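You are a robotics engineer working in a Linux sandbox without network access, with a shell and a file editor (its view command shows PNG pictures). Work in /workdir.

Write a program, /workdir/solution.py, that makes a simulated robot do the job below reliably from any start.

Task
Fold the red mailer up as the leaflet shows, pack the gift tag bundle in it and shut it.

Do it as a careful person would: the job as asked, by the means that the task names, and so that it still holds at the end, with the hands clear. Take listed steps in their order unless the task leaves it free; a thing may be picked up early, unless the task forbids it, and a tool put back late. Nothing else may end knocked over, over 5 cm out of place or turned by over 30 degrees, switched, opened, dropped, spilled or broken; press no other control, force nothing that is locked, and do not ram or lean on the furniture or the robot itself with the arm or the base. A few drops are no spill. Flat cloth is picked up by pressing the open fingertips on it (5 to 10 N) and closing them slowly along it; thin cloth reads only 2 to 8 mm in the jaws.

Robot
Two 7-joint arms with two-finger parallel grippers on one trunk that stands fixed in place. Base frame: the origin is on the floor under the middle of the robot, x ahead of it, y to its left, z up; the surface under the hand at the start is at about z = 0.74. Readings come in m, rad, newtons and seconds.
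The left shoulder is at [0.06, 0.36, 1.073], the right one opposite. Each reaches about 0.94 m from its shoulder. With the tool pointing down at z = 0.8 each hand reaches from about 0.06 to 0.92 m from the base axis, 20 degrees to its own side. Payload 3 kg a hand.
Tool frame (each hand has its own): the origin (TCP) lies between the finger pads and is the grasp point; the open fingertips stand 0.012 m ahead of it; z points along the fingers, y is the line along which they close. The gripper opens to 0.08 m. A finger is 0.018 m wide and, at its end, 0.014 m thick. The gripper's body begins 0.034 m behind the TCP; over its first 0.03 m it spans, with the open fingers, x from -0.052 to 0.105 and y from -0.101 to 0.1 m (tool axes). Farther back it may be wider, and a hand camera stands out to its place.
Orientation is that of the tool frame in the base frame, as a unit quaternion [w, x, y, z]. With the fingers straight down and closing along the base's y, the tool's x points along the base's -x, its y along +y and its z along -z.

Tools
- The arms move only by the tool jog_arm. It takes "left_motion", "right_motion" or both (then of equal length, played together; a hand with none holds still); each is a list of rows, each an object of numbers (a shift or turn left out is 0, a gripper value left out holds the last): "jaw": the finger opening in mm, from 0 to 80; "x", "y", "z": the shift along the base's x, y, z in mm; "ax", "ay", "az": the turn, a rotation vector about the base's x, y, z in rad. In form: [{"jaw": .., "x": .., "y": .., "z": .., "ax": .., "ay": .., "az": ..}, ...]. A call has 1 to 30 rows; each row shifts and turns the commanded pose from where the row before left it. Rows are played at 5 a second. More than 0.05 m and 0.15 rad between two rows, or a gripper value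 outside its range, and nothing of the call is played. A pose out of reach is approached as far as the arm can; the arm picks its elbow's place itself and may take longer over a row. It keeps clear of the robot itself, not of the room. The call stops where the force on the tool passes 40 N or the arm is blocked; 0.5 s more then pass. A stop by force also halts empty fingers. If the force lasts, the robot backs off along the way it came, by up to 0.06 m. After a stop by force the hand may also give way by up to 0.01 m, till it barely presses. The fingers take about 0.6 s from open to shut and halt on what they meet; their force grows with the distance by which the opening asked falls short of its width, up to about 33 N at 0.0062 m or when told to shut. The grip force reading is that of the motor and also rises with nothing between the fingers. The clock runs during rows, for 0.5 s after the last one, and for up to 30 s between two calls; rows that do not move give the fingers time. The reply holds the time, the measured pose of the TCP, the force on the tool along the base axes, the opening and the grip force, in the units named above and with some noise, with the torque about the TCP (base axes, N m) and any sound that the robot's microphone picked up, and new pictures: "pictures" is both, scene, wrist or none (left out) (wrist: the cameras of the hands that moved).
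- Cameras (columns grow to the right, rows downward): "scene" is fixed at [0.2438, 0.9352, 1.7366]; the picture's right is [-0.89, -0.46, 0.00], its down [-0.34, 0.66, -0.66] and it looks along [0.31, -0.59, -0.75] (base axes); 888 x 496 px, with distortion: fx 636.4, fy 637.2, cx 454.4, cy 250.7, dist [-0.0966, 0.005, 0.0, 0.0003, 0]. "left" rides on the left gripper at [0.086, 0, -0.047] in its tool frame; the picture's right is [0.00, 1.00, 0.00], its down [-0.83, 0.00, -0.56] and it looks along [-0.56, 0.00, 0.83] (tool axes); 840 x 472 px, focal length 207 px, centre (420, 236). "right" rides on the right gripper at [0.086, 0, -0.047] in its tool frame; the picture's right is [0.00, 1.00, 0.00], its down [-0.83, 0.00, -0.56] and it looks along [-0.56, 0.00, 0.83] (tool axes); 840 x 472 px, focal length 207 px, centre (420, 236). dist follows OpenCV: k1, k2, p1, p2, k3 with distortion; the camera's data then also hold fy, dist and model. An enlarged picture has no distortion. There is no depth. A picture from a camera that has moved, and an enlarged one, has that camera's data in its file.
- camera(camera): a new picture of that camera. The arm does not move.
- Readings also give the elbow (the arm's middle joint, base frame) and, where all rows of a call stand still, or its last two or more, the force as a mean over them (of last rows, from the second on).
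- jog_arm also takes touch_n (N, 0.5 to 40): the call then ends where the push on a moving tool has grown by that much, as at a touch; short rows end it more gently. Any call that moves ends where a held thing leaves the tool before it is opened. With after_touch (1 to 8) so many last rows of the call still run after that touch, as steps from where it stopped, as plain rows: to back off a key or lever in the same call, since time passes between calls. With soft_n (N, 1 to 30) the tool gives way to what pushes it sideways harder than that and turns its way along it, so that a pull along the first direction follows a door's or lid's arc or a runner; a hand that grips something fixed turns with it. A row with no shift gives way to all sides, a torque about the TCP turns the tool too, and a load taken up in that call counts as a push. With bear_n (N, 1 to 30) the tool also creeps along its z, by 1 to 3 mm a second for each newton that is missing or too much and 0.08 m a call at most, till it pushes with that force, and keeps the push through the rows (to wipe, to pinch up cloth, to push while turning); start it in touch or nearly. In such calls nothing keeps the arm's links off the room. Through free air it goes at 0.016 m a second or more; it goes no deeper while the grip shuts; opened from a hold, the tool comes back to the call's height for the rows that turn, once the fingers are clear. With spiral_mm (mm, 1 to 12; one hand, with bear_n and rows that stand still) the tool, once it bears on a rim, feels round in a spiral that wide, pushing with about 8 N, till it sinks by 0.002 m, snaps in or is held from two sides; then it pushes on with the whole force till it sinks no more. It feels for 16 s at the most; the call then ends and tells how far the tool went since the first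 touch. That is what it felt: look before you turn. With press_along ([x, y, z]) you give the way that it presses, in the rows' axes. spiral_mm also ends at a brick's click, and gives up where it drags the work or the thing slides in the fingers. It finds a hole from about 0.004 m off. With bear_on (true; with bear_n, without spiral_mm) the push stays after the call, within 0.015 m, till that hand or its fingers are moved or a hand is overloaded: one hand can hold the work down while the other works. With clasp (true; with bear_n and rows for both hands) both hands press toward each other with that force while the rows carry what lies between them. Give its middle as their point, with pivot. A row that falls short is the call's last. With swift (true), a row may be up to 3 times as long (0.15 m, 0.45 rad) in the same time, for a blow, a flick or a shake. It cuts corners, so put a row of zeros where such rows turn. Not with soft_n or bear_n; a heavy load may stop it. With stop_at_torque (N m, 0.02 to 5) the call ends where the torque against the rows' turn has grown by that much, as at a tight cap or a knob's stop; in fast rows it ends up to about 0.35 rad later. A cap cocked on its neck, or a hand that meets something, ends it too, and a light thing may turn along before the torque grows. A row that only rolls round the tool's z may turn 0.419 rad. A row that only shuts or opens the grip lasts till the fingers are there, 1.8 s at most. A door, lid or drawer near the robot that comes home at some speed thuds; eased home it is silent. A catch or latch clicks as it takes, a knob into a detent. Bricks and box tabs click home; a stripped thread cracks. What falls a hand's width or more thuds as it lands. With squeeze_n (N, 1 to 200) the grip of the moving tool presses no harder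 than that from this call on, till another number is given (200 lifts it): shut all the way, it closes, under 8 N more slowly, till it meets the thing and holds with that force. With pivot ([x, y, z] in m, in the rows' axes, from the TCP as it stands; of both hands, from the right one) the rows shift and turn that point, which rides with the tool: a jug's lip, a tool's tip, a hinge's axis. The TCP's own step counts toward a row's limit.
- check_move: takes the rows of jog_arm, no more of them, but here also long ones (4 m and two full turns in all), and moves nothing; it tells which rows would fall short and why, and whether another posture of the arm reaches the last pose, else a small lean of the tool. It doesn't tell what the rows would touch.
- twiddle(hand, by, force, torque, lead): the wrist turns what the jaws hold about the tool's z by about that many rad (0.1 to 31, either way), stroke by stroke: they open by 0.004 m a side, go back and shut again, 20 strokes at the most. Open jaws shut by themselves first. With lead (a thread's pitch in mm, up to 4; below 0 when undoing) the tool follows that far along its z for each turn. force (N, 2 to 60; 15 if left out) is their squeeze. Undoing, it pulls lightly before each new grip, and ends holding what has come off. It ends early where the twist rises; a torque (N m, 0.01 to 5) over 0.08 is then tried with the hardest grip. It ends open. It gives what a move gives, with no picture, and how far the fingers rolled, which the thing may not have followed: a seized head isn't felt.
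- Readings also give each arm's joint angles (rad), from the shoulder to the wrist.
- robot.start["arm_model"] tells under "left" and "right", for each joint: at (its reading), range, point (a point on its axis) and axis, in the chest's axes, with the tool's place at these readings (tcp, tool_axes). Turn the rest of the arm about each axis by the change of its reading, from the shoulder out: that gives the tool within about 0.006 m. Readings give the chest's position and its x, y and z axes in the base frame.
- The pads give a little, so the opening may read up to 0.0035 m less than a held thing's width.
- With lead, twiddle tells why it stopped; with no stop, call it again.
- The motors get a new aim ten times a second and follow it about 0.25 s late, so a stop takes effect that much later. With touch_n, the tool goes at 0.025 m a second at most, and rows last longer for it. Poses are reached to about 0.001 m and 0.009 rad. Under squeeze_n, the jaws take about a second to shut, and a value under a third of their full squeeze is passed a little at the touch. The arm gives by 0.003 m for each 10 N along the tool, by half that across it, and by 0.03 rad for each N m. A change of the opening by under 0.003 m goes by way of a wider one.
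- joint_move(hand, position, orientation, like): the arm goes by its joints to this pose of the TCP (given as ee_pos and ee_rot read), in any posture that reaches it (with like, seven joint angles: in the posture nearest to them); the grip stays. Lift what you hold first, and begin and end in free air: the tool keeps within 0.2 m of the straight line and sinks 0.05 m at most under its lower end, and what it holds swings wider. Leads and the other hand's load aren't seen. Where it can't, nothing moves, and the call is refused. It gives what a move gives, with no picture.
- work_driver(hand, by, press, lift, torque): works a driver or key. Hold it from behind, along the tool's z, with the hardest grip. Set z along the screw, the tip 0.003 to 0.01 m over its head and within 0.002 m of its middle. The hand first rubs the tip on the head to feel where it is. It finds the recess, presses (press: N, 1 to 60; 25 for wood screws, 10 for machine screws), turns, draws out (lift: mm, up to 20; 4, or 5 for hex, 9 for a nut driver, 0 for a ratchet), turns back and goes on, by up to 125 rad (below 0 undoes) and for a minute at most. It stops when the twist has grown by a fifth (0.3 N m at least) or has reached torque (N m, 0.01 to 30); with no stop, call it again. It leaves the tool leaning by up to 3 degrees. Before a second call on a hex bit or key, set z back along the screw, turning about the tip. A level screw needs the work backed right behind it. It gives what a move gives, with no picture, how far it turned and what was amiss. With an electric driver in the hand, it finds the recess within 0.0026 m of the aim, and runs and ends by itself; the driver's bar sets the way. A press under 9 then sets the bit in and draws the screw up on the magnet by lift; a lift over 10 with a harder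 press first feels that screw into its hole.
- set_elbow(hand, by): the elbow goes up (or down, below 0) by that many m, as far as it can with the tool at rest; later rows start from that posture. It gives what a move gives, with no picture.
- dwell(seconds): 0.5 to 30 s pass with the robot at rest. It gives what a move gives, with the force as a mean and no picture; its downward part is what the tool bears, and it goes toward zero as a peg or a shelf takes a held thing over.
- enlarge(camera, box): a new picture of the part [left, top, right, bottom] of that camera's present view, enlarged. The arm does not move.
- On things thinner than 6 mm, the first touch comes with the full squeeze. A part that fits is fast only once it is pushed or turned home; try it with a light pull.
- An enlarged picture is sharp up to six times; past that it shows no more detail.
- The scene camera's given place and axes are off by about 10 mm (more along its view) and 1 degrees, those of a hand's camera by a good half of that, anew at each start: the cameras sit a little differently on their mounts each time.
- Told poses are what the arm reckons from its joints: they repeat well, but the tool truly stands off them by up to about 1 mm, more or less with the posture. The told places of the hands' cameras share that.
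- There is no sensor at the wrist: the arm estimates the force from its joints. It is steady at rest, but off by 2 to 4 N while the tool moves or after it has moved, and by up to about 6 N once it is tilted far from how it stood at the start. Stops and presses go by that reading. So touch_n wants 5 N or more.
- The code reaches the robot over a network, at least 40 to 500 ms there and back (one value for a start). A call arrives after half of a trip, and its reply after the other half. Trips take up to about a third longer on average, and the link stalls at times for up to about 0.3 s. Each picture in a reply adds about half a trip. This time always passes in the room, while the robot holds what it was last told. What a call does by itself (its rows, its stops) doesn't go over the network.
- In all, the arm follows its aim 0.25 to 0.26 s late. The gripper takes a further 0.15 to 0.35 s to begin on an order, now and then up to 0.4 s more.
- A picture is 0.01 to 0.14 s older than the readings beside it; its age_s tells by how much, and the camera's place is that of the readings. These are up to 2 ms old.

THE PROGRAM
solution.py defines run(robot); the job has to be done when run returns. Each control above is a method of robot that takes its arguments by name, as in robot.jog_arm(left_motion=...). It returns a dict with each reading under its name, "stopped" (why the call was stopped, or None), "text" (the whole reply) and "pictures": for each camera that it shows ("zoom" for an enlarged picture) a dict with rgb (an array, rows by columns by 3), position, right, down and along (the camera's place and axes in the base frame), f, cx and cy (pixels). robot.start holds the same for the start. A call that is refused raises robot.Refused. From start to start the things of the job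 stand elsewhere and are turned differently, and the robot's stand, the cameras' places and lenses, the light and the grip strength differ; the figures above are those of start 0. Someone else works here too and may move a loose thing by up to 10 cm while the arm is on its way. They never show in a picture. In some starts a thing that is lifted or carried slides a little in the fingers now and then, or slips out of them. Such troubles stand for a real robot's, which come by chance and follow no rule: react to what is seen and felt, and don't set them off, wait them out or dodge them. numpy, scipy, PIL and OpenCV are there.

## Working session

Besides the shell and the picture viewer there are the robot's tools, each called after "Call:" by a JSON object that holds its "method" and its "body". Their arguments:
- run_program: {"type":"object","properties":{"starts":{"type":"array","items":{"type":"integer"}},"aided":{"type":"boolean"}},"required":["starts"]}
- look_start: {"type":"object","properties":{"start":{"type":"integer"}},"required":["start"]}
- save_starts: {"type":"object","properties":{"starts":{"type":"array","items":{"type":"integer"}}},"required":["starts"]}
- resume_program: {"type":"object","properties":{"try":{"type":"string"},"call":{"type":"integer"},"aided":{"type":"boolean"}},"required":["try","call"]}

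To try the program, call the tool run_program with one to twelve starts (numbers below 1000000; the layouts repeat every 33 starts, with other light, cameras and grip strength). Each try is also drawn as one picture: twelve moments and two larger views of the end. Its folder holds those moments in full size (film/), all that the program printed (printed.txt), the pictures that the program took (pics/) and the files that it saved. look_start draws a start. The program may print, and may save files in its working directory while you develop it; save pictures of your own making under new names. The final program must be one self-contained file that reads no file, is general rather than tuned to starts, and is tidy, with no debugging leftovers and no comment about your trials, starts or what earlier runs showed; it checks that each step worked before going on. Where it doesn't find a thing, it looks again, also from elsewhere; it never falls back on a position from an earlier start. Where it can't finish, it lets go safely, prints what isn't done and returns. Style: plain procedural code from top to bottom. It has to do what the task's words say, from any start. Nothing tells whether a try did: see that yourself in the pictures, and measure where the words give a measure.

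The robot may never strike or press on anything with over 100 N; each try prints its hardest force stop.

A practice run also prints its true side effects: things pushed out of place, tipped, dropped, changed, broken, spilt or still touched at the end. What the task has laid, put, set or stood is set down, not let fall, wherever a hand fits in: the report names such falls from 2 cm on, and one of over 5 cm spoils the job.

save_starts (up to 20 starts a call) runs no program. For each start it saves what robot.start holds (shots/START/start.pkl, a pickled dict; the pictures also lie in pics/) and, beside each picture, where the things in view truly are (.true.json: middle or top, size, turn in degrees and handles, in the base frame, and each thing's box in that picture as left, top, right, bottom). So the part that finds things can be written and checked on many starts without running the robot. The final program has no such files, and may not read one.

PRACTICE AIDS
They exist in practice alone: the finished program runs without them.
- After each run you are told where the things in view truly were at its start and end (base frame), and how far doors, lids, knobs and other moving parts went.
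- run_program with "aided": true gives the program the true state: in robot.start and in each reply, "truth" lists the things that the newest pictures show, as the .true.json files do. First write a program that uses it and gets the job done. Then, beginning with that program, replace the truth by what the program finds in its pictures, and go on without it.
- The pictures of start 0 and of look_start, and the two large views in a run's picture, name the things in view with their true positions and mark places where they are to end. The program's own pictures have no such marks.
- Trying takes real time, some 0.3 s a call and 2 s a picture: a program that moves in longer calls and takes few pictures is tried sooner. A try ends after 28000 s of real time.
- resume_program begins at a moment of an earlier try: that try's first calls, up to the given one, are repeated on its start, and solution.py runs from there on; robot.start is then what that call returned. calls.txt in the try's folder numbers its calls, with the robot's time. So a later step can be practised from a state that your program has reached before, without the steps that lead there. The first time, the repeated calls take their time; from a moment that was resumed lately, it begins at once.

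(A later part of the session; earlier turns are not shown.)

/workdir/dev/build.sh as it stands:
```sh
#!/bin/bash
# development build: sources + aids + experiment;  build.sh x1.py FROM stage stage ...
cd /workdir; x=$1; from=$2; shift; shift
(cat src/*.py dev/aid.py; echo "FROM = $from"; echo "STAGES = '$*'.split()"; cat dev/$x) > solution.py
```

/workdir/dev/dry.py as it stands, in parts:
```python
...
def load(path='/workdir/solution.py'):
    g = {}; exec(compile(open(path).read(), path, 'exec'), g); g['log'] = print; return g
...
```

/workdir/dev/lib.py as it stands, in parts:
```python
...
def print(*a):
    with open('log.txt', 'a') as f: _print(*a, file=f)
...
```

Call:
{"method": "run_program", "body": {"starts": [2,3,8,32], "aided": true}}

```text
start 2: the program crashed; ended at 0 s after 0 calls; force stops 0; side effects: none; picture: runs/048_start2/film.png
truly, at the start (base frame, m): red mailer middle [0.529, 0.229, 0.741], turned 25.0 degrees; gift tag bundle middle [0.725, 0.016, 0.751], turned -122.0 degrees; red mailer inside top [0.528, 0.232, 0.742], turned 25.0 degrees; red mailer tuck flap middle [0.432, 0.437, 0.741], turned to 0.0 degrees (shut 90.0, open 0.0); red mailer right lid wing middle [0.549, 0.412, 0.741], turned to 0.0 degrees (shut 90.0, open 0.0); red mailer lid middle [0.463, 0.37, 0.741], turned to -0.0 degrees (shut 90.0, open 0.0); red mailer left lid wing middle [0.375, 0.331, 0.741], turned to 0.0 degrees (shut 90.0, open 0.0); red mailer back wall middle [0.496, 0.3, 0.741], turned to -0.0 degrees (shut 90.0, open 0.0); red mailer right back ear middle [0.593, 0.343, 0.741], turned to 0.0 degrees (shut 90.0, open 0.0); red mailer left back ear middle [0.4, 0.253, 0.741], turned to 0.0 degrees (shut 90.0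, open 0.0); red mailer right outer wall middle [0.63, 0.276, 0.741], turned to -0.0 degrees (shut 90.0, open 0.0); red mailer left front ear middle [0.465, 0.114, 0.741], turned to -0.0 degrees (shut 90.0, open 0.0); red mailer right wall top middle [0.654, 0.287, 0.741], turned to 0.0 degrees (shut 90.0, open 0.0); red mailer right inner wall middle [0.679, 0.299, 0.741], turned to 0.0 degrees (shut 90.0, open 0.0); red mailer left inner wall middle [0.38, 0.158, 0.741], turned to -0.0 degrees (shut 90.0, open 0.0); red mailer left outer wall middle [0.429, 0.181, 0.741], turned to -0.0 degrees (shut 90.0, open 0.0)
truly, at the end (base frame, m): red mailer middle [0.529, 0.229, 0.741], turned 25.0 degrees; gift tag bundle middle [0.725, 0.016, 0.751], turned -122.0 degrees; red mailer inside top [0.528, 0.232, 0.742], turned 25.0 degrees; red mailer tuck flap middle [0.432, 0.437, 0.741], turned to 0.0 degrees (shut 90.0, open 0.0); red mailer right lid wing middle [0.549, 0.412, 0.741], turned to 0.0 degrees (shut 90.0, open 0.0); red mailer lid middle [0.463, 0.37, 0.741], turned to -0.0 degrees (shut 90.0, open 0.0); red mailer left lid wing middle [0.375, 0.331, 0.741], turned to 0.0 degrees (shut 90.0, open 0.0); red mailer back wall middle [0.496, 0.3, 0.741], turned to -0.0 degrees (shut 90.0, open 0.0); red mailer right back ear middle [0.593, 0.343, 0.741], turned to 0.0 degrees (shut 90.0, open 0.0); red mailer left back ear middle [0.4, 0.253, 0.741], turned to 0.0 degrees (shut 90.0, open 0.0); red mailer right outer wall middle [0.63, 0.276, 0.741], turned to -0.0 degrees (shut 90.0, open 0.0); red mailer left front ear middle [0.465, 0.114, 0.741], turned to -0.0 degrees (shut 90.0, open 0.0); red mailer right wall top middle [0.654, 0.287, 0.741], turned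 to 0.0 degrees (shut 90.0, open 0.0); red mailer right inner wall middle [0.679, 0.299, 0.741], turned to 0.0 degrees (shut 90.0, open 0.0); red mailer left inner wall middle [0.38, 0.158, 0.741], turned to -0.0 degrees (shut 90.0, open 0.0); red mailer left outer wall middle [0.429, 0.181, 0.741], turned to -0.0 degrees (shut 90.0, open 0.0)
truly, parts that move: red mailer tuck flap turns from 90 (shut) to 0 (open) degrees: 0 at the start, 0 to 0 on the way, 0 at the end; red mailer right lid wing turns from 90 (shut) to 0 (open) degrees: 0 at the start, 0 to 0 on the way, 0 at the end; red mailer lid turns from 90 (shut) to 0 (open) degrees: -0 at the start, -0 to -0 on the way, -0 at the end; red mailer left lid wing turns from 90 (shut) to 0 (open) degrees: 0 at the start, 0 to 0 on the way, 0 at the end; red mailer back wall turns from 90 (shut) to 0 (open) degrees: -0 at the start, -0 to -0 on the way, -0 at the end; red mailer right back ear turns from 90 (shut) to 0 (open) degrees: 0 at the start, 0 to 0 on the way, 0 at the end; red mailer left back ear turns from 90 (shut) to 0 (open) degrees: 0 at the start, 0 to 0 on the way, 0 at the end; red mailer right outer wall turns from 90 (shut) to 0 (open) degrees: -0 at the start, -0 to -0 on the way, -0 at the end
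Traceback (most recent call last):
KeyError: 'run'

start 3: the program crashed; ended at 0 s after 0 calls; force stops 0; side effects: none; picture: runs/048_start3/film.png
truly, at the start (base frame, m): red mailer middle [0.59, -0.023, 0.741], turned -94.0 degrees; gift tag bundle middle [0.798, -0.225, 0.751], turned -57.0 degrees; red mailer inside top [0.594, -0.023, 0.742], turned -94.0 degrees; red mailer left inner wall middle [0.6, 0.142, 0.741], turned to 0.0 degrees (shut 90.0, open 0.0); red mailer left wall top middle [0.599, 0.115, 0.741], turned to 0.0 degrees (shut 90.0, open 0.0); red mailer left front ear middle [0.52, 0.088, 0.741], turned to -0.0 degrees (shut 90.0, open 0.0); red mailer left outer wall middle [0.597, 0.088, 0.741], turned to -0.0 degrees (shut 90.0, open 0.0); red mailer left back ear middle [0.674, 0.079, 0.741], turned to 0.0 degrees (shut 90.0, open 0.0); red mailer front wall middle [0.512, -0.018, 0.741], turned to 0.0 degrees (shut 90.0, open 0.0); red mailer right inner wall middle [0.58, -0.188, 0.741], turned to 0.0 degrees (shut 90.0, open 0.0); red mailer right front ear middle [0.507, -0.125, 0.741], turned to -0.0 degrees (shut 90.0, open 0.0); red mailer right wall top middle [0.582, -0.161, 0.741], turned to 0.0 degrees (shut 90.0, open 0.0); red mailer left lid wing middle [0.754, 0.063, 0.741], turned to 0.0 degrees (shut 90.0, open 0.0); red mailer right outer wall middle [0.583, -0.134, 0.741], turned to -0.0 degrees (shut 90.0, open 0.0); red mailer back wall middle [0.669, -0.028, 0.741], turned to -0.0 degrees (shut 90.0, open 0.0); red mailer right back ear middle [0.66, -0.134, 0.741], turned to 0.0 degrees (shut 90.0, open 0.0)
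truly, at the end (base frame, m): red mailer middle [0.59, -0.023, 0.741], turned -94.0 degrees; gift tag bundle middle [0.798, -0.225, 0.751], turned -57.0 degrees; red mailer inside top [0.594, -0.023, 0.742], turned -94.0 degrees; red mailer left inner wall middle [0.6, 0.142, 0.741], turned to 0.0 degrees (shut 90.0, open 0.0); red mailer left wall top middle [0.599, 0.115, 0.741], turned to 0.0 degrees (shut 90.0, open 0.0); red mailer left front ear middle [0.52, 0.088, 0.741], turned to -0.0 degrees (shut 90.0, open 0.0); red mailer left outer wall middle [0.597, 0.088, 0.741], turned to -0.0 degrees (shut 90.0, open 0.0); red mailer left back ear middle [0.674, 0.079, 0.741], turned to 0.0 degrees (shut 90.0, open 0.0); red mailer front wall middle [0.512, -0.018, 0.741], turned to 0.0 degrees (shut 90.0, open 0.0); red mailer right inner wall middle [0.58, -0.188, 0.741], turned to 0.0 degrees (shut 90.0, open 0.0); red mailer right front ear middle [0.507, -0.125, 0.741], turned to -0.0 degrees (shut 90.0, open 0.0); red mailer right wall top middle [0.582, -0.161, 0.741], turned to 0.0 degrees (shut 90.0, open 0.0); red mailer left lid wing middle [0.754, 0.063, 0.741], turned to 0.0 degrees (shut 90.0, open 0.0); red mailer right outer wall middle [0.583, -0.134, 0.741], turned to -0.0 degrees (shut 90.0, open 0.0); red mailer back wall middle [0.669, -0.028, 0.741], turned to -0.0 degrees (shut 90.0, open 0.0); red mailer right back ear middle [0.66, -0.134, 0.741], turned to 0.0 degrees (shut 90.0, open 0.0)
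truly, parts that move: red mailer left inner wall turns from 90 (shut) to 0 (open) degrees: 0 at the start, 0 to 0 on the way, 0 at the end; red mailer left wall top turns from 90 (shut) to 0 (open) degrees: 0 at the start, 0 to 0 on the way, 0 at the end; red mailer left front ear turns from 90 (shut) to 0 (open) degrees: -0 at the start, -0 to -0 on the way, -0 at the end; red mailer left outer wall turns from 90 (shut) to 0 (open) degrees: -0 at the start, -0 to -0 on the way, -0 at the end; red mailer left back ear turns from 90 (shut) to 0 (open) degrees: 0 at the start, 0 to 0 on the way, 0 at the end; red mailer front wall turns from 90 (shut) to 0 (open) degrees: 0 at the start, 0 to 0 on the way, 0 at the end; red mailer right inner wall turns from 90 (shut) to 0 (open) degrees: 0 at the start, 0 to 0 on the way, 0 at the end; red mailer right front ear turns from 90 (shut) to 0 (open) degrees: -0 at the start, -0 to -0 on the way, -0 at the end
Traceback (most recent call last):
KeyError: 'run'

start 8: the program crashed; ended at 0 s after 0 calls; force stops 0; side effects: none; picture: runs/048_start8/film.png
truly, at the start (base frame, m): red mailer middle [0.62, -0.023, 0.741], turned -125.0 degrees; gift tag bundle middle [0.721, -0.182, 0.753], turned 35.0 degrees; red mailer inside top [0.623, -0.025, 0.742], turned -125.0 degrees; red mailer left front ear middle [0.617, 0.109, 0.741], turned to -0.0 degrees (shut 90.0, open 0.0); red mailer left inner wall middle [0.714, 0.113, 0.741], turned to -0.0 degrees (shut 90.0, open 0.0); red mailer left wall top middle [0.698, 0.091, 0.741], turned to -0.0 degrees (shut 90.0, open 0.0); red mailer left outer wall middle [0.683, 0.069, 0.741], turned to -0.0 degrees (shut 90.0, open 0.0); red mailer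 front wall middle [0.555, 0.022, 0.741], turned to -0.0 degrees (shut 90.0, open 0.0); red mailer left back ear middle [0.744, 0.021, 0.741], turned to 0.0 degrees (shut 90.0, open 0.0); reindeer hind leg middle [0.702, -0.653, 0.754], turned -90.0 degrees; reindeer foreleg middle [0.702, -0.711, 0.754], turned -90.0 degrees; reindeer foreleg middle [0.702, -0.597, 0.754], turned -90.0 degrees; ribbed rest middle [0.702, -0.625, 0.746], turned 0.0 degrees; red mailer back wall middle [0.684, -0.067, 0.741], turned to -0.0 degrees (shut 90.0, open 0.0); reindeer hind leg middle [0.702, -0.539, 0.754], turned -90.0 degrees
truly, at the end (base frame, m): red mailer middle [0.62, -0.023, 0.741], turned -125.0 degrees; gift tag bundle middle [0.721, -0.182, 0.753], turned 35.0 degrees; red mailer inside top [0.623, -0.025, 0.742], turned -125.0 degrees; red mailer left front ear middle [0.617, 0.109, 0.741], turned to -0.0 degrees (shut 90.0, open 0.0); red mailer left inner wall middle [0.714, 0.113, 0.741], turned to -0.0 degrees (shut 90.0, open 0.0); red mailer left wall top middle [0.698, 0.091, 0.741], turned to -0.0 degrees (shut 90.0, open 0.0); red mailer left outer wall middle [0.683, 0.069, 0.741], turned to -0.0 degrees (shut 90.0, open 0.0); red mailer front wall middle [0.555, 0.022, 0.741], turned to -0.0 degrees (shut 90.0, open 0.0); red mailer left back ear middle [0.744, 0.021, 0.741], turned to 0.0 degrees (shut 90.0, open 0.0); reindeer hind leg middle [0.702, -0.653, 0.754], turned -90.0 degrees; reindeer foreleg middle [0.702, -0.711, 0.754], turned -90.0 degrees; reindeer foreleg middle [0.702, -0.597, 0.754], turned -90.0 degrees; ribbed rest middle [0.702, -0.625, 0.746], turned 0.0 degrees; red mailer back wall middle [0.684, -0.067, 0.741], turned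 to -0.0 degrees (shut 90.0, open 0.0); reindeer hind leg middle [0.702, -0.539, 0.754], turned -90.0 degrees
truly, parts that move: red mailer left front ear turns from 90 (shut) to 0 (open) degrees: -0 at the start, -0 to -0 on the way, -0 at the end; red mailer left inner wall turns from 90 (shut) to 0 (open) degrees: -0 at the start, -0 to -0 on the way, -0 at the end; red mailer left wall top turns from 90 (shut) to 0 (open) degrees: -0 at the start, -0 to -0 on the way, -0 at the end; red mailer left outer wall turns from 90 (shut) to 0 (open) degrees: -0 at the start, -0 to -0 on the way, -0 at the end; red mailer front wall turns from 90 (shut) to 0 (open) degrees: -0 at the start, -0 to -0 on the way, -0 at the end; red mailer left back ear turns from 90 (shut) to 0 (open) degrees: 0 at the start, 0 to 0 on the way, 0 at the end; red mailer back wall turns from 90 (shut) to 0 (open) degrees: -0 at the start, -0 to -0 on the way, -0 at the end
Traceback (most recent call last):
KeyError: 'run'

start 32: the program crashed; ended at 0 s after 0 calls; force stops 0; side effects: none; picture: runs/048_start32/film.png
truly, at the start (base frame, m): red mailer middle [0.707, 0.117, 0.741], turned 25.0 degrees; gift tag bundle middle [0.839, -0.082, 0.751], turned 45.0 degrees; red mailer inside top [0.706, 0.121, 0.742], turned 25.0 degrees; red mailer left lid wing middle [0.554, 0.22, 0.741], turned to 0.0 degrees (shut 90.0, open 0.0); red mailer tuck flap middle [0.61, 0.326, 0.741], turned to -0.0 degrees (shut 90.0, open 0.0); red mailer left back ear middle [0.578, 0.142, 0.741], turned to 0.0 degrees (shut 90.0, open 0.0); red mailer lid middle [0.642, 0.258, 0.741], turned to -0.0 degrees (shut 90.0, open 0.0); red mailer back wall middle [0.674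, 0.188, 0.741], turned to -0.0 degrees (shut 90.0, open 0.0); red mailer left front ear middle [0.643, 0.002, 0.741], turned to -0.0 degrees (shut 90.0, open 0.0); red mailer left inner wall middle [0.558, 0.047, 0.741], turned to -0.0 degrees (shut 90.0, open 0.0); red mailer left wall top middle [0.582, 0.059, 0.741], turned to -0.0 degrees (shut 90.0, open 0.0); red mailer left outer wall middle [0.607, 0.07, 0.741], turned to -0.0 degrees (shut 90.0, open 0.0); red mailer right lid wing middle [0.728, 0.301, 0.741], turned to 0.0 degrees (shut 90.0, open 0.0); reindeer hind leg middle [0.752, -0.49, 0.754], turned -90.0 degrees
truly, at the end (base frame, m): red mailer middle [0.707, 0.117, 0.741], turned 25.0 degrees; gift tag bundle middle [0.839, -0.082, 0.751], turned 45.0 degrees; red mailer inside top [0.706, 0.121, 0.742], turned 25.0 degrees; red mailer left lid wing middle [0.554, 0.22, 0.741], turned to 0.0 degrees (shut 90.0, open 0.0); red mailer tuck flap middle [0.61, 0.326, 0.741], turned to -0.0 degrees (shut 90.0, open 0.0); red mailer left back ear middle [0.578, 0.142, 0.741], turned to 0.0 degrees (shut 90.0, open 0.0); red mailer lid middle [0.642, 0.258, 0.741], turned to -0.0 degrees (shut 90.0, open 0.0); red mailer back wall middle [0.674, 0.188, 0.741], turned to -0.0 degrees (shut 90.0, open 0.0); red mailer left front ear middle [0.643, 0.002, 0.741], turned to -0.0 degrees (shut 90.0, open 0.0); red mailer left inner wall middle [0.558, 0.047, 0.741], turned to -0.0 degrees (shut 90.0, open 0.0); red mailer left wall top middle [0.582, 0.059, 0.741], turned to -0.0 degrees (shut 90.0, open 0.0); red mailer left outer wall middle [0.607, 0.07, 0.741], turned to -0.0 degrees (shut 90.0, open 0.0); red mailer right lid wing middle [0.728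, 0.301, 0.741], turned to 0.0 degrees (shut 90.0, open 0.0); reindeer hind leg middle [0.752, -0.49, 0.754], turned -90.0 degrees
truly, parts that move: red mailer left lid wing turns from 90 (shut) to 0 (open) degrees: 0 at the start, 0 to 0 on the way, 0 at the end; red mailer tuck flap turns from 90 (shut) to 0 (open) degrees: -0 at the start, -0 to -0 on the way, -0 at the end; red mailer left back ear turns from 90 (shut) to 0 (open) degrees: 0 at the start, 0 to 0 on the way, 0 at the end; red mailer lid turns from 90 (shut) to 0 (open) degrees: -0 at the start, -0 to -0 on the way, -0 at the end; red mailer back wall turns from 90 (shut) to 0 (open) degrees: -0 at the start, -0 to -0 on the way, -0 at the end; red mailer left front ear turns from 90 (shut) to 0 (open) degrees: -0 at the start, -0 to -0 on the way, -0 at the end; red mailer left inner wall turns from 90 (shut) to 0 (open) degrees: -0 at the start, -0 to -0 on the way, -0 at the end; red mailer left wall top turns from 90 (shut) to 0 (open) degrees: -0 at the start, -0 to -0 on the way, -0 at the end
Traceback (most recent call last):
KeyError: 'run'
```

```bash
cd /workdir; for d in $(ls -d runs/*|tail -4); do echo $d; cat $d/log.txt; tail -3 $d/printed.txt; ls -la --time-style=full-iso $d/pics | awk '{print $7,$9}' | sed -n '4p;$p'; done
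```

```text
runs/048_start2
          ~~~~~~~~~~~~~~~~~~~~~~~~~~~~~^^^^^^^
KeyError: 'run'
00:00:00.000000000 000_left.json
00:00:00.000000000 000_scene.png
runs/048_start3
          ~~~~~~~~~~~~~~~~~~~~~~~~~~~~~^^^^^^^
KeyError: 'run'
00:00:00.000000000 000_left.json
00:00:00.000000000 000_scene.png
runs/048_start32
          ~~~~~~~~~~~~~~~~~~~~~~~~~~~~~^^^^^^^
KeyError: 'run'
00:00:00.000000000 000_left.json
00:00:00.000000000 000_scene.png
runs/048_start8
          ~~~~~~~~~~~~~~~~~~~~~~~~~~~~~^^^^^^^
KeyError: 'run'
00:00:00.000000000 000_left.json
00:00:00.000000000 000_scene.pngcat: runs/048_start2/log.txt: No such file or directory
cat: runs/048_start3/log.txt: No such file or directory
cat: runs/048_start32/log.txt: No such file or directory
cat: runs/048_start8/log.txt: No such file or directory
```

```bash
cd /workdir; python - <<'E'
s=open('dev/x1.py').read()
head=s[:s.index('def job')]
open('dev/x1.py','w').write(s[len(head):])
open('dev/aid.py','a').write(head)
E
echo 'python -c "import runpy; assert runpy.run_path(\"solution.py\")[\"run\"]" && python -m pyflakes solution.py 2>/dev/null | grep -i undefined; true' >> dev/build.sh; python -m pyflakes --version; dev/build.sh x3.py 0
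```

```text
python3.13: No module named pyflakes
```

Call:
{"method": "run_program", "body": {"starts": [2,3,8,32], "aided": true}}

```text
start 2: the program ran to its end; ended at 16 s after 12 calls; force stops 0; side effects: none; picture: runs/049_start2/film.png
truly, at the start (base frame, m): red mailer middle [0.529, 0.229, 0.741], turned 25.0 degrees; gift tag bundle middle [0.725, 0.016, 0.751], turned -122.0 degrees; red mailer inside top [0.528, 0.232, 0.742], turned 25.0 degrees; red mailer tuck flap middle [0.432, 0.437, 0.741], turned to 0.0 degrees (shut 90.0, open 0.0); red mailer right lid wing middle [0.549, 0.412, 0.741], turned to 0.0 degrees (shut 90.0, open 0.0); red mailer lid middle [0.463, 0.37, 0.741], turned to -0.0 degrees (shut 90.0, open 0.0); red mailer left lid wing middle [0.375, 0.331, 0.741], turned to 0.0 degrees (shut 90.0, open 0.0); red mailer back wall middle [0.496, 0.3, 0.741], turned to -0.0 degrees (shut 90.0, open 0.0); red mailer right back ear middle [0.593, 0.343, 0.741], turned to 0.0 degrees (shut 90.0, open 0.0); red mailer left back ear middle [0.4, 0.253, 0.741], turned to 0.0 degrees (shut 90.0, open 0.0); red mailer right outer wall middle [0.63, 0.276, 0.741], turned to -0.0 degrees (shut 90.0, open 0.0); red mailer left front ear middle [0.465, 0.114, 0.741], turned to -0.0 degrees (shut 90.0, open 0.0); red mailer right wall top middle [0.654, 0.287, 0.741], turned to 0.0 degrees (shut 90.0, open 0.0); red mailer right inner wall middle [0.679, 0.299, 0.741], turned to 0.0 degrees (shut 90.0, open 0.0); red mailer left inner wall middle [0.38, 0.158, 0.741], turned to -0.0 degrees (shut 90.0, open 0.0); red mailer left outer wall middle [0.429, 0.181, 0.741], turned to -0.0 degrees (shut 90.0, open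 0.0)
truly, at the end (base frame, m): red mailer middle [0.529, 0.229, 0.741], turned 25.0 degrees; gift tag bundle middle [0.725, 0.016, 0.751], turned -122.0 degrees; red mailer inside top [0.528, 0.232, 0.742], turned 25.0 degrees; red mailer right lid wing middle [0.549, 0.412, 0.741], turned to 0.0 degrees (shut 90.0, open 0.0); red mailer tuck flap middle [0.432, 0.437, 0.741], turned to 0.0 degrees (shut 90.0, open 0.0); red mailer lid middle [0.463, 0.37, 0.741], turned to -0.0 degrees (shut 90.0, open 0.0); red mailer front wall middle [0.562, 0.158, 0.741], turned to 0.0 degrees (shut 90.0, open 0.0); red mailer right front ear middle [0.658, 0.204, 0.741], turned to -0.0 degrees (shut 90.0, open 0.0); red mailer right back ear middle [0.593, 0.343, 0.741], turned to 0.0 degrees (shut 90.0, open 0.0); red mailer back wall middle [0.496, 0.3, 0.741], turned to -0.0 degrees (shut 90.0, open 0.0); red mailer left front ear middle [0.465, 0.114, 0.741], turned to -0.0 degrees (shut 90.0, open 0.0); leaflet middle [0.938, 0.144, 0.871], turned -90.0 degrees; red mailer left lid wing middle [0.375, 0.331, 0.741], turned to 0.0 degrees (shut 90.0, open 0.0); red mailer right outer wall middle [0.63, 0.276, 0.741], turned to -0.0 degrees (shut 90.0, open 0.0); red mailer right wall top middle [0.654, 0.287, 0.741], turned to 0.0 degrees (shut 90.0, open 0.0); red mailer right inner wall middle [0.679, 0.299, 0.741], turned to 0.0 degrees (shut 90.0, open 0.0)
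truly, parts that move: red mailer tuck flap turns from 90 (shut) to 0 (open) degrees: 0 at the start, 0 to 0 on the way, 0 at the end; red mailer right lid wing turns from 90 (shut) to 0 (open) degrees: 0 at the start, 0 to 0 on the way, 0 at the end; red mailer lid turns from 90 (shut) to 0 (open) degrees: -0 at the start, -0 to -0 on the way, -0 at the end; red mailer left lid wing turns from 90 (shut) to 0 (open) degrees: 0 at the start, 0 to 0 on the way, 0 at the end; red mailer back wall turns from 90 (shut) to 0 (open) degrees: -0 at the start, -0 to -0 on the way, -0 at the end; red mailer right back ear turns from 90 (shut) to 0 (open) degrees: 0 at the start, 0 to 0 on the way, 0 at the end; red mailer left back ear turns from 90 (shut) to 0 (open) degrees: 0 at the start, 0 to 0 on the way, 0 at the end; red mailer right outer wall turns from 90 (shut) to 0 (open) degrees: -0 at the start, -0 to -0 on the way, -0 at the end

start 3: the program ran to its end; ended at 20 s after 12 calls; force stops 0; side effects: none; picture: runs/049_start3/film.png
truly, at the start (base frame, m): red mailer middle [0.59, -0.023, 0.741], turned -94.0 degrees; gift tag bundle middle [0.798, -0.225, 0.751], turned -57.0 degrees; red mailer inside top [0.594, -0.023, 0.742], turned -94.0 degrees; red mailer left inner wall middle [0.6, 0.142, 0.741], turned to 0.0 degrees (shut 90.0, open 0.0); red mailer left wall top middle [0.599, 0.115, 0.741], turned to 0.0 degrees (shut 90.0, open 0.0); red mailer left front ear middle [0.52, 0.088, 0.741], turned to -0.0 degrees (shut 90.0, open 0.0); red mailer left outer wall middle [0.597, 0.088, 0.741], turned to -0.0 degrees (shut 90.0, open 0.0); red mailer left back ear middle [0.674, 0.079, 0.741], turned to 0.0 degrees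 (shut 90.0, open 0.0); red mailer front wall middle [0.512, -0.018, 0.741], turned to 0.0 degrees (shut 90.0, open 0.0); red mailer right inner wall middle [0.58, -0.188, 0.741], turned to 0.0 degrees (shut 90.0, open 0.0); red mailer right front ear middle [0.507, -0.125, 0.741], turned to -0.0 degrees (shut 90.0, open 0.0); red mailer right wall top middle [0.582, -0.161, 0.741], turned to 0.0 degrees (shut 90.0, open 0.0); red mailer left lid wing middle [0.754, 0.063, 0.741], turned to 0.0 degrees (shut 90.0, open 0.0); red mailer right outer wall middle [0.583, -0.134, 0.741], turned to -0.0 degrees (shut 90.0, open 0.0); red mailer back wall middle [0.669, -0.028, 0.741], turned to -0.0 degrees (shut 90.0, open 0.0); red mailer right back ear middle [0.66, -0.134, 0.741], turned to 0.0 degrees (shut 90.0, open 0.0)
truly, at the end (base frame, m): red mailer middle [0.59, -0.023, 0.741], turned -94.0 degrees; gift tag bundle middle [0.798, -0.225, 0.751], turned -57.0 degrees; red mailer inside top [0.594, -0.023, 0.742], turned -94.0 degrees; red mailer right lid wing middle [0.742, -0.128, 0.741], turned to 0.0 degrees (shut 90.0, open 0.0); red mailer right back ear middle [0.66, -0.134, 0.741], turned to 0.0 degrees (shut 90.0, open 0.0); red mailer right inner wall middle [0.58, -0.188, 0.741], turned to 0.0 degrees (shut 90.0, open 0.0); red mailer right wall top middle [0.582, -0.161, 0.741], turned to 0.0 degrees (shut 90.0, open 0.0); red mailer lid middle [0.746, -0.033, 0.741], turned to -0.0 degrees (shut 90.0, open 0.0); red mailer right outer wall middle [0.583, -0.134, 0.741], turned to -0.0 degrees (shut 90.0, open 0.0); red mailer tuck flap middle [0.82, -0.037, 0.741], turned to -0.0 degrees (shut 90.0, open 0.0); red mailer back wall middle [0.669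, -0.028, 0.741], turned to -0.0 degrees (shut 90.0, open 0.0); red mailer right front ear middle [0.507, -0.125, 0.741], turned to -0.0 degrees (shut 90.0, open 0.0); red mailer left lid wing middle [0.754, 0.063, 0.741], turned to 0.0 degrees (shut 90.0, open 0.0); lamp post middle [0.567, 0.755, 0.778], turned -90.0 degrees; red mailer left back ear middle [0.674, 0.079, 0.741], turned to 0.0 degrees (shut 90.0, open 0.0); brush tree middle [0.662, 0.735, 0.78], turned -90.0 degrees
truly, parts that move: red mailer left inner wall turns from 90 (shut) to 0 (open) degrees: 0 at the start, 0 to 0 on the way, 0 at the end; red mailer left wall top turns from 90 (shut) to 0 (open) degrees: 0 at the start, 0 to 0 on the way, 0 at the end; red mailer left front ear turns from 90 (shut) to 0 (open) degrees: -0 at the start, -0 to -0 on the way, -0 at the end; red mailer left outer wall turns from 90 (shut) to 0 (open) degrees: -0 at the start, -0 to -0 on the way, -0 at the end; red mailer left back ear turns from 90 (shut) to 0 (open) degrees: 0 at the start, 0 to 0 on the way, 0 at the end; red mailer front wall turns from 90 (shut) to 0 (open) degrees: 0 at the start, 0 to 0 on the way, 0 at the end; red mailer right inner wall turns from 90 (shut) to 0 (open) degrees: 0 at the start, 0 to 0 on the way, 0 at the end; red mailer right front ear turns from 90 (shut) to 0 (open) degrees: -0 at the start, -0 to -0 on the way, -0 at the end

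start 8: the program ran to its end; ended at 20 s after 12 calls; force stops 0; side effects: none; picture: runs/049_start8/film.png
truly, at the start (base frame, m): red mailer middle [0.62, -0.023, 0.741], turned -125.0 degrees; gift tag bundle middle [0.721, -0.182, 0.753], turned 35.0 degrees; red mailer inside top [0.623, -0.025, 0.742], turned -125.0 degrees; red mailer left front ear middle [0.617, 0.109, 0.741], turned to -0.0 degrees (shut 90.0, open 0.0); red mailer left inner wall middle [0.714, 0.113, 0.741], turned to -0.0 degrees (shut 90.0, open 0.0); red mailer left wall top middle [0.698, 0.091, 0.741], turned to -0.0 degrees (shut 90.0, open 0.0); red mailer left outer wall middle [0.683, 0.069, 0.741], turned to -0.0 degrees (shut 90.0, open 0.0); red mailer front wall middle [0.555, 0.022, 0.741], turned to -0.0 degrees (shut 90.0, open 0.0); red mailer left back ear middle [0.744, 0.021, 0.741], turned to 0.0 degrees (shut 90.0, open 0.0); reindeer hind leg middle [0.702, -0.653, 0.754], turned -90.0 degrees; reindeer foreleg middle [0.702, -0.711, 0.754], turned -90.0 degrees; reindeer foreleg middle [0.702, -0.597, 0.754], turned -90.0 degrees; ribbed rest middle [0.702, -0.625, 0.746], turned 0.0 degrees; red mailer back wall middle [0.684, -0.067, 0.741], turned to -0.0 degrees (shut 90.0, open 0.0); reindeer hind leg middle [0.702, -0.539, 0.754], turned -90.0 degrees
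truly, at the end (base frame, m): red mailer middle [0.62, -0.023, 0.741], turned -125.0 degrees; gift tag bundle middle [0.721, -0.182, 0.753], turned 35.0 degrees; red mailer inside top [0.623, -0.025, 0.742], turned -125.0 degrees; red mailer right lid wing middle [0.695, -0.191, 0.741], turned to -0.0 degrees (shut 90.0, open 0.0); red mailer lid middle [0.748, -0.111, 0.741], turned to -0.0 degrees (shut 90.0, open 0.0); red mailer tuck flap middle [0.809, -0.154, 0.741], turned to 0.0 degrees (shut 90.0, open 0.0); red mailer right back ear middle [0.622, -0.154, 0.741], turned to 0.0 degrees (shut 90.0, open 0.0); red mailer back wall middle [0.684, -0.067, 0.741], turned to -0.0 degrees (shut 90.0, open 0.0); red mailer left lid wing middle [0.804, -0.034, 0.741], turned to 0.0 degrees (shut 90.0, open 0.0); red mailer right outer wall middle [0.557, -0.114, 0.741], turned to 0.0 degrees (shut 90.0, open 0.0); red mailer right wall top middle [0.541, -0.136, 0.741], turned to -0.0 degrees (shut 90.0, open 0.0); red mailer right inner wall middle [0.526, -0.158, 0.741], turned to -0.0 degrees (shut 90.0, open 0.0); red mailer left back ear middle [0.744, 0.021, 0.741], turned to 0.0 degrees (shut 90.0, open 0.0); red mailer right front ear middle [0.496, -0.066, 0.741], turned to -0.0 degrees (shut 90.0, open 0.0); red mailer left outer wall middle [0.683, 0.069, 0.741], turned to -0.0 degrees (shut 90.0, open 0.0); red mailer front wall middle [0.555, 0.022, 0.741], turned to -0.0 degrees (shut 90.0, open 0.0)
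truly, parts that move: red mailer left front ear turns from 90 (shut) to 0 (open) degrees: -0 at the start, -0 to -0 on the way, -0 at the end; red mailer left inner wall turns from 90 (shut) to 0 (open) degrees: -0 at the start, -0 to -0 on the way, -0 at the end; red mailer left wall top turns from 90 (shut) to 0 (open) degrees: -0 at the start, -0 to -0 on the way, -0 at the end; red mailer left outer wall turns from 90 (shut) to 0 (open) degrees: -0 at the start, -0 to -0 on the way, -0 at the end; red mailer front wall turns from 90 (shut) to 0 (open) degrees: -0 at the start, -0 to -0 on the way, -0 at the end; red mailer left back ear turns from 90 (shut) to 0 (open) degrees: 0 at the start, 0 to 0 on the way, 0 at the end; red mailer back wall turns from 90 (shut) to 0 (open) degrees: -0 at the start, -0 to -0 on the way, -0 at the end; red mailer right front ear turns from 90 (shut) to 0 (open) degrees: -0 at the start, -0 to -0 on the way, -0 at the end

start 32: the program ran to its end; ended at 23 s after 12 calls; force stops 0; side effects: none; picture: runs/049_start32/film.png
truly, at the start (base frame, m): red mailer middle [0.707, 0.117, 0.741], turned 25.0 degrees; gift tag bundle middle [0.839, -0.082, 0.751], turned 45.0 degrees; red mailer inside top [0.706, 0.121, 0.742], turned 25.0 degrees; red mailer left lid wing middle [0.554, 0.22, 0.741], turned to 0.0 degrees (shut 90.0, open 0.0); red mailer tuck flap middle [0.61, 0.326, 0.741], turned to -0.0 degrees (shut 90.0, open 0.0); red mailer left back ear middle [0.578, 0.142, 0.741], turned to 0.0 degrees (shut 90.0, open 0.0); red mailer lid middle [0.642, 0.258, 0.741], turned to -0.0 degrees (shut 90.0, open 0.0); red mailer back wall middle [0.674, 0.188, 0.741], turned to -0.0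 degrees (shut 90.0, open 0.0); red mailer left front ear middle [0.643, 0.002, 0.741], turned to -0.0 degrees (shut 90.0, open 0.0); red mailer left inner wall middle [0.558, 0.047, 0.741], turned to -0.0 degrees (shut 90.0, open 0.0); red mailer left wall top middle [0.582, 0.059, 0.741], turned to -0.0 degrees (shut 90.0, open 0.0); red mailer left outer wall middle [0.607, 0.07, 0.741], turned to -0.0 degrees (shut 90.0, open 0.0); red mailer right lid wing middle [0.728, 0.301, 0.741], turned to 0.0 degrees (shut 90.0, open 0.0); reindeer hind leg middle [0.752, -0.49, 0.754], turned -90.0 degrees
truly, at the end (base frame, m): red mailer middle [0.707, 0.117, 0.741], turned 25.0 degrees; gift tag bundle middle [0.839, -0.082, 0.751], turned 45.0 degrees; red mailer inside top [0.706, 0.121, 0.742], turned 25.0 degrees; red mailer left front ear middle [0.643, 0.002, 0.741], turned to -0.0 degrees (shut 90.0, open 0.0); red mailer front wall middle [0.74, 0.046, 0.741], turned to 0.0 degrees (shut 90.0, open 0.0); red mailer left outer wall middle [0.607, 0.07, 0.741], turned to -0.0 degrees (shut 90.0, open 0.0); red mailer left wall top middle [0.582, 0.059, 0.741], turned to -0.0 degrees (shut 90.0, open 0.0); red mailer right front ear middle [0.836, 0.092, 0.741], turned to -0.0 degrees (shut 90.0, open 0.0); red mailer left inner wall middle [0.558, 0.047, 0.741], turned to -0.0 degrees (shut 90.0, open 0.0); red mailer tuck flap middle [0.61, 0.326, 0.741], turned to -0.0 degrees (shut 90.0, open 0.0); red mailer right outer wall middle [0.808, 0.164, 0.741], turned to -0.0 degrees (shut 90.0, open 0.0); red mailer left back ear middle [0.578, 0.142, 0.741], turned to 0.0 degrees (shut 90.0, open 0.0); red mailer lid middle [0.642, 0.258, 0.741], turned to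 -0.0 degrees (shut 90.0, open 0.0); red mailer left lid wing middle [0.554, 0.22, 0.741], turned to 0.0 degrees (shut 90.0, open 0.0); red mailer back wall middle [0.674, 0.188, 0.741], turned to -0.0 degrees (shut 90.0, open 0.0); red mailer right wall top middle [0.833, 0.175, 0.741], turned to 0.0 degrees (shut 90.0, open 0.0)
truly, parts that move: red mailer left lid wing turns from 90 (shut) to 0 (open) degrees: 0 at the start, 0 to 0 on the way, 0 at the end; red mailer tuck flap turns from 90 (shut) to 0 (open) degrees: -0 at the start, -0 to -0 on the way, -0 at the end; red mailer left back ear turns from 90 (shut) to 0 (open) degrees: 0 at the start, 0 to 0 on the way, 0 at the end; red mailer lid turns from 90 (shut) to 0 (open) degrees: -0 at the start, -0 to -0 on the way, -0 at the end; red mailer back wall turns from 90 (shut) to 0 (open) degrees: -0 at the start, -0 to -0 on the way, -0 at the end; red mailer left front ear turns from 90 (shut) to 0 (open) degrees: -0 at the start, -0 to -0 on the way, -0 at the end; red mailer left inner wall turns from 90 (shut) to 0 (open) degrees: -0 at the start, -0 to -0 on the way, -0 at the end; red mailer left wall top turns from 90 (shut) to 0 (open) degrees: -0 at the start, -0 to -0 on the way, -0 at the end
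```

```bash
cd /workdir; for d in $(ls -d runs/*|tail -4); do echo $d; cat $d/log.txt; tail -3 $d/printed.txt; done
```

```text
runs/049_start2
box [529.0 228.7 25.1] 1.00 mount [1.3 3.8 -1.6 0.5 -0.2 -0.3] edge 396.6 bundle [0.8 722.0 16.0 60.0] [-3.0 0.0 2.0]
true box [529.3 228.7 25.0] off [0.3 -0.0 -0.1]
runs/049_start3
box [590.0 -23.2 -93.6] 0.99 mount [2.5 -2.6 1.3 -0.0 -0.7 0.1] edge 447.3 bundle [0.8 792.0 -220.0 -60.0] [-6.0 5.0 -3.0]
true box [590.2 -23.0 -93.4] off [0.2 0.1 0.3]
runs/049_start32
box [706.9 117.0 25.7] 1.00 mount [2.3 -2.0 1.8 -0.1 -0.1 -0.6] edge 547.3 bundle [0.8 834.0 -80.0 40.0] [-5.0 2.0 -5.0]
true box [707.2 116.8 24.8] off [0.3 -0.2 -0.9]
runs/049_start8
box [618.3 -23.8 -124.0] 0.94 mount [3.1 2.3 2.2 0.1 -0.2 0.4] edge 494.1 bundle [0.8 720.0 -180.0 30.0] [-1.0 2.0 -5.0]
true box [619.8 -22.6 -124.6] off [1.5 1.2 -0.6]
```

```bash
cd /workdir; python - <<'E'
import pickle, numpy as np, json
np.set_printoptions(precision=0,suppress=True,linewidth=200)
P=pickle.load(open('dev/poses.pkl','rb')); T=pickle.load(open('dev/truth.pkl','rb')); L={}
g={}; exec(open('src/a_core.py').read()+open('src/b_sight.py').read(),g)
names={}
for k in range(33):
    th=[t for c in ('scene','left','right') for t in json.load(open('shots/%d/pics/000_%s.true.json'%(k,c)))['things']]
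    ref=None
    for t in th:
        c=np.array(t.get('centre',t.get('top')))*1000
        if t['name']=='ribbed rest': ref=c[:2]-[207,-625+0]
        if t['name']=='lamp post' and ref is None: ref2=c[:2]
    lp=[np.array(t['centre'][:2])*1000 for t in th if t['name']=='lamp post']; rr=[np.array(t['centre'][:2])*1000 for t in th if t['name']=='ribbed rest']; lf=[np.array(t['centre'][:2])*1000 for t in th if t['name']=='leaflet']
    box=np.array([*(P[k][0]*1000),np.degrees(P[k][1])])
    E=rr[0][0]-207 if rr else lp[0][0]-122 if lp else None
    C=np.vstack(g['panel_corners'](box,{}))
    L[k]=dict(box=box,bundle=T[k][1],edge=E)
    print(k,'E',E,'rest',rr[0] if rr else None,'lamp',lp[0] if lp else None,'box',box,'x-E',None if E is None else round(box[0]-E),'ext',C[:,0].min().round(),C[:,0].max().round(),'bundle',T[k][1][[0,1,3]])
pickle.dump(L,open('dev/layouts.pkl','wb'))
E
```

```text
0 E None rest None lamp None box [653. 206.  -4.] x-E None ext 460.0 846.0 bundle [577.  -8. 180.]
1 E None rest None lamp None box [579. 161. -94.] x-E None ext 471.0 837.0 bundle [ 718. -128.  -59.]
2 E None rest None lamp None box [529. 229.  25.] x-E None ext 336.0 722.0 bundle [ 725.   16. -122.]
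3 E None rest None lamp None box [590. -23. -94.] x-E None ext 482.0 848.0 bundle [ 798. -225.  -57.]
4 E None rest None lamp None box [ 604.  182. -116.] x-E None ext 465.0 858.0 bundle [ 683.  -28. -109.]
5 E None rest None lamp None box [660. 120. -70.] x-E None ext 528.0 919.0 bundle [729. -83.  65.]
6 E None rest None lamp None box [650.  33. -12.] x-E None ext 454.0 846.0 bundle [ 719. -180.   89.]
7 E None rest None lamp None box [594. -28. -93.] x-E None ext 487.0 851.0 bundle [ 753. -244.  155.]
8 E 495.0 rest [ 702. -625.] lamp None box [ 620.  -23. -125.] x-E 125 ext 471.0 863.0 bundle [ 721. -182.   35.]
9 E None rest None lamp None box [583. 178. -28.] x-E None ext 392.0 778.0 bundle [609. -99. -25.]
10 E None rest None lamp None box [667.  -9.   7.] x-E None ext 471.0 862.0 bundle [ 791. -174.   18.]
11 E None rest None lamp None box [525. -88. -20.] x-E None ext 329.0 720.0 bundle [ 628. -337. -155.]
12 E None rest None lamp None box [587. 108. -43.] x-E None ext 415.0 806.0 bundle [ 634. -118.  140.]
13 E None rest None lamp None box [ 554.   76. -118.] x-E None ext 413.0 806.0 bundle [ 743. -147.   67.]
14 E None rest None lamp None box [534. 185. -87.] x-E None ext 427.0 791.0 bundle [668. -98. -52.]
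15 E None rest None lamp None box [595.  52. -17.] x-E None ext 399.0 791.0 bundle [ 664. -204.   82.]
16 E None rest None lamp None box [598.  52. -79.] x-E None ext 479.0 858.0 bundle [ 737. -147.  112.]
17 E None rest None lamp None box [654.  69. -44.] x-E None ext 483.0 875.0 bundle [ 831. -132.  -99.]
18 E None rest None lamp None box [670. 179. -34.] x-E None ext 485.0 876.0 bundle [847. -64. -34.]
19 E None rest None lamp None box [594.   8. -14.] x-E None ext 398.0 791.0 bundle [ 626. -174.   -8.]
20 E None rest None lamp None box [618. -87. -16.] x-E None ext 422.0 814.0 bundle [ 629. -283.  -47.]
21 E None rest None lamp None box [689. 185. -30.] x-E None ext 499.0 887.0 bundle [765. -18.  25.]
22 E None rest None lamp None box [586.  67.  68.] x-E None ext 329.0 721.0 bundle [ 730. -160. -162.]
23 E None rest None lamp None box [644.  -4. -49.] x-E None ext 482.0 876.0 bundle [ 845. -224.   98.]
24 E None rest None lamp None box [675.   6.  16.] x-E None ext 479.0 872.0 bundle [ 714. -203.  148.]
25 E None rest None lamp None box [552. 117. 114.] x-E None ext 297.0 689.0 bundle [ 713. -109.   83.]
26 E None rest None lamp None box [586. 178.   8.] x-E None ext 390.0 782.0 bundle [ 670. -147. -121.]
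27 E None rest None lamp None box [623.  -2. -93.] x-E None ext 516.0 880.0 bundle [ 718. -264. -164.]
28 E None rest None lamp None box [621. 175. -87.] x-E None ext 514.0 877.0 bundle [ 712. -157. -124.]
29 E None rest None lamp None box [610.  27. -78.] x-E None ext 490.0 871.0 bundle [ 720. -236.  -47.]
30 E None rest None lamp None box [ 633.  128. -161.] x-E None ext 437.0 829.0 bundle [ 681. -209. -147.]
31 E None rest None lamp None box [ 538.   59. -108.] x-E None ext 409.0 798.0 bundle [ 729. -124.   63.]
32 E None rest None lamp None box [707. 117.  25.] x-E None ext 514.0 901.0 bundle [839. -82.  45.]
```

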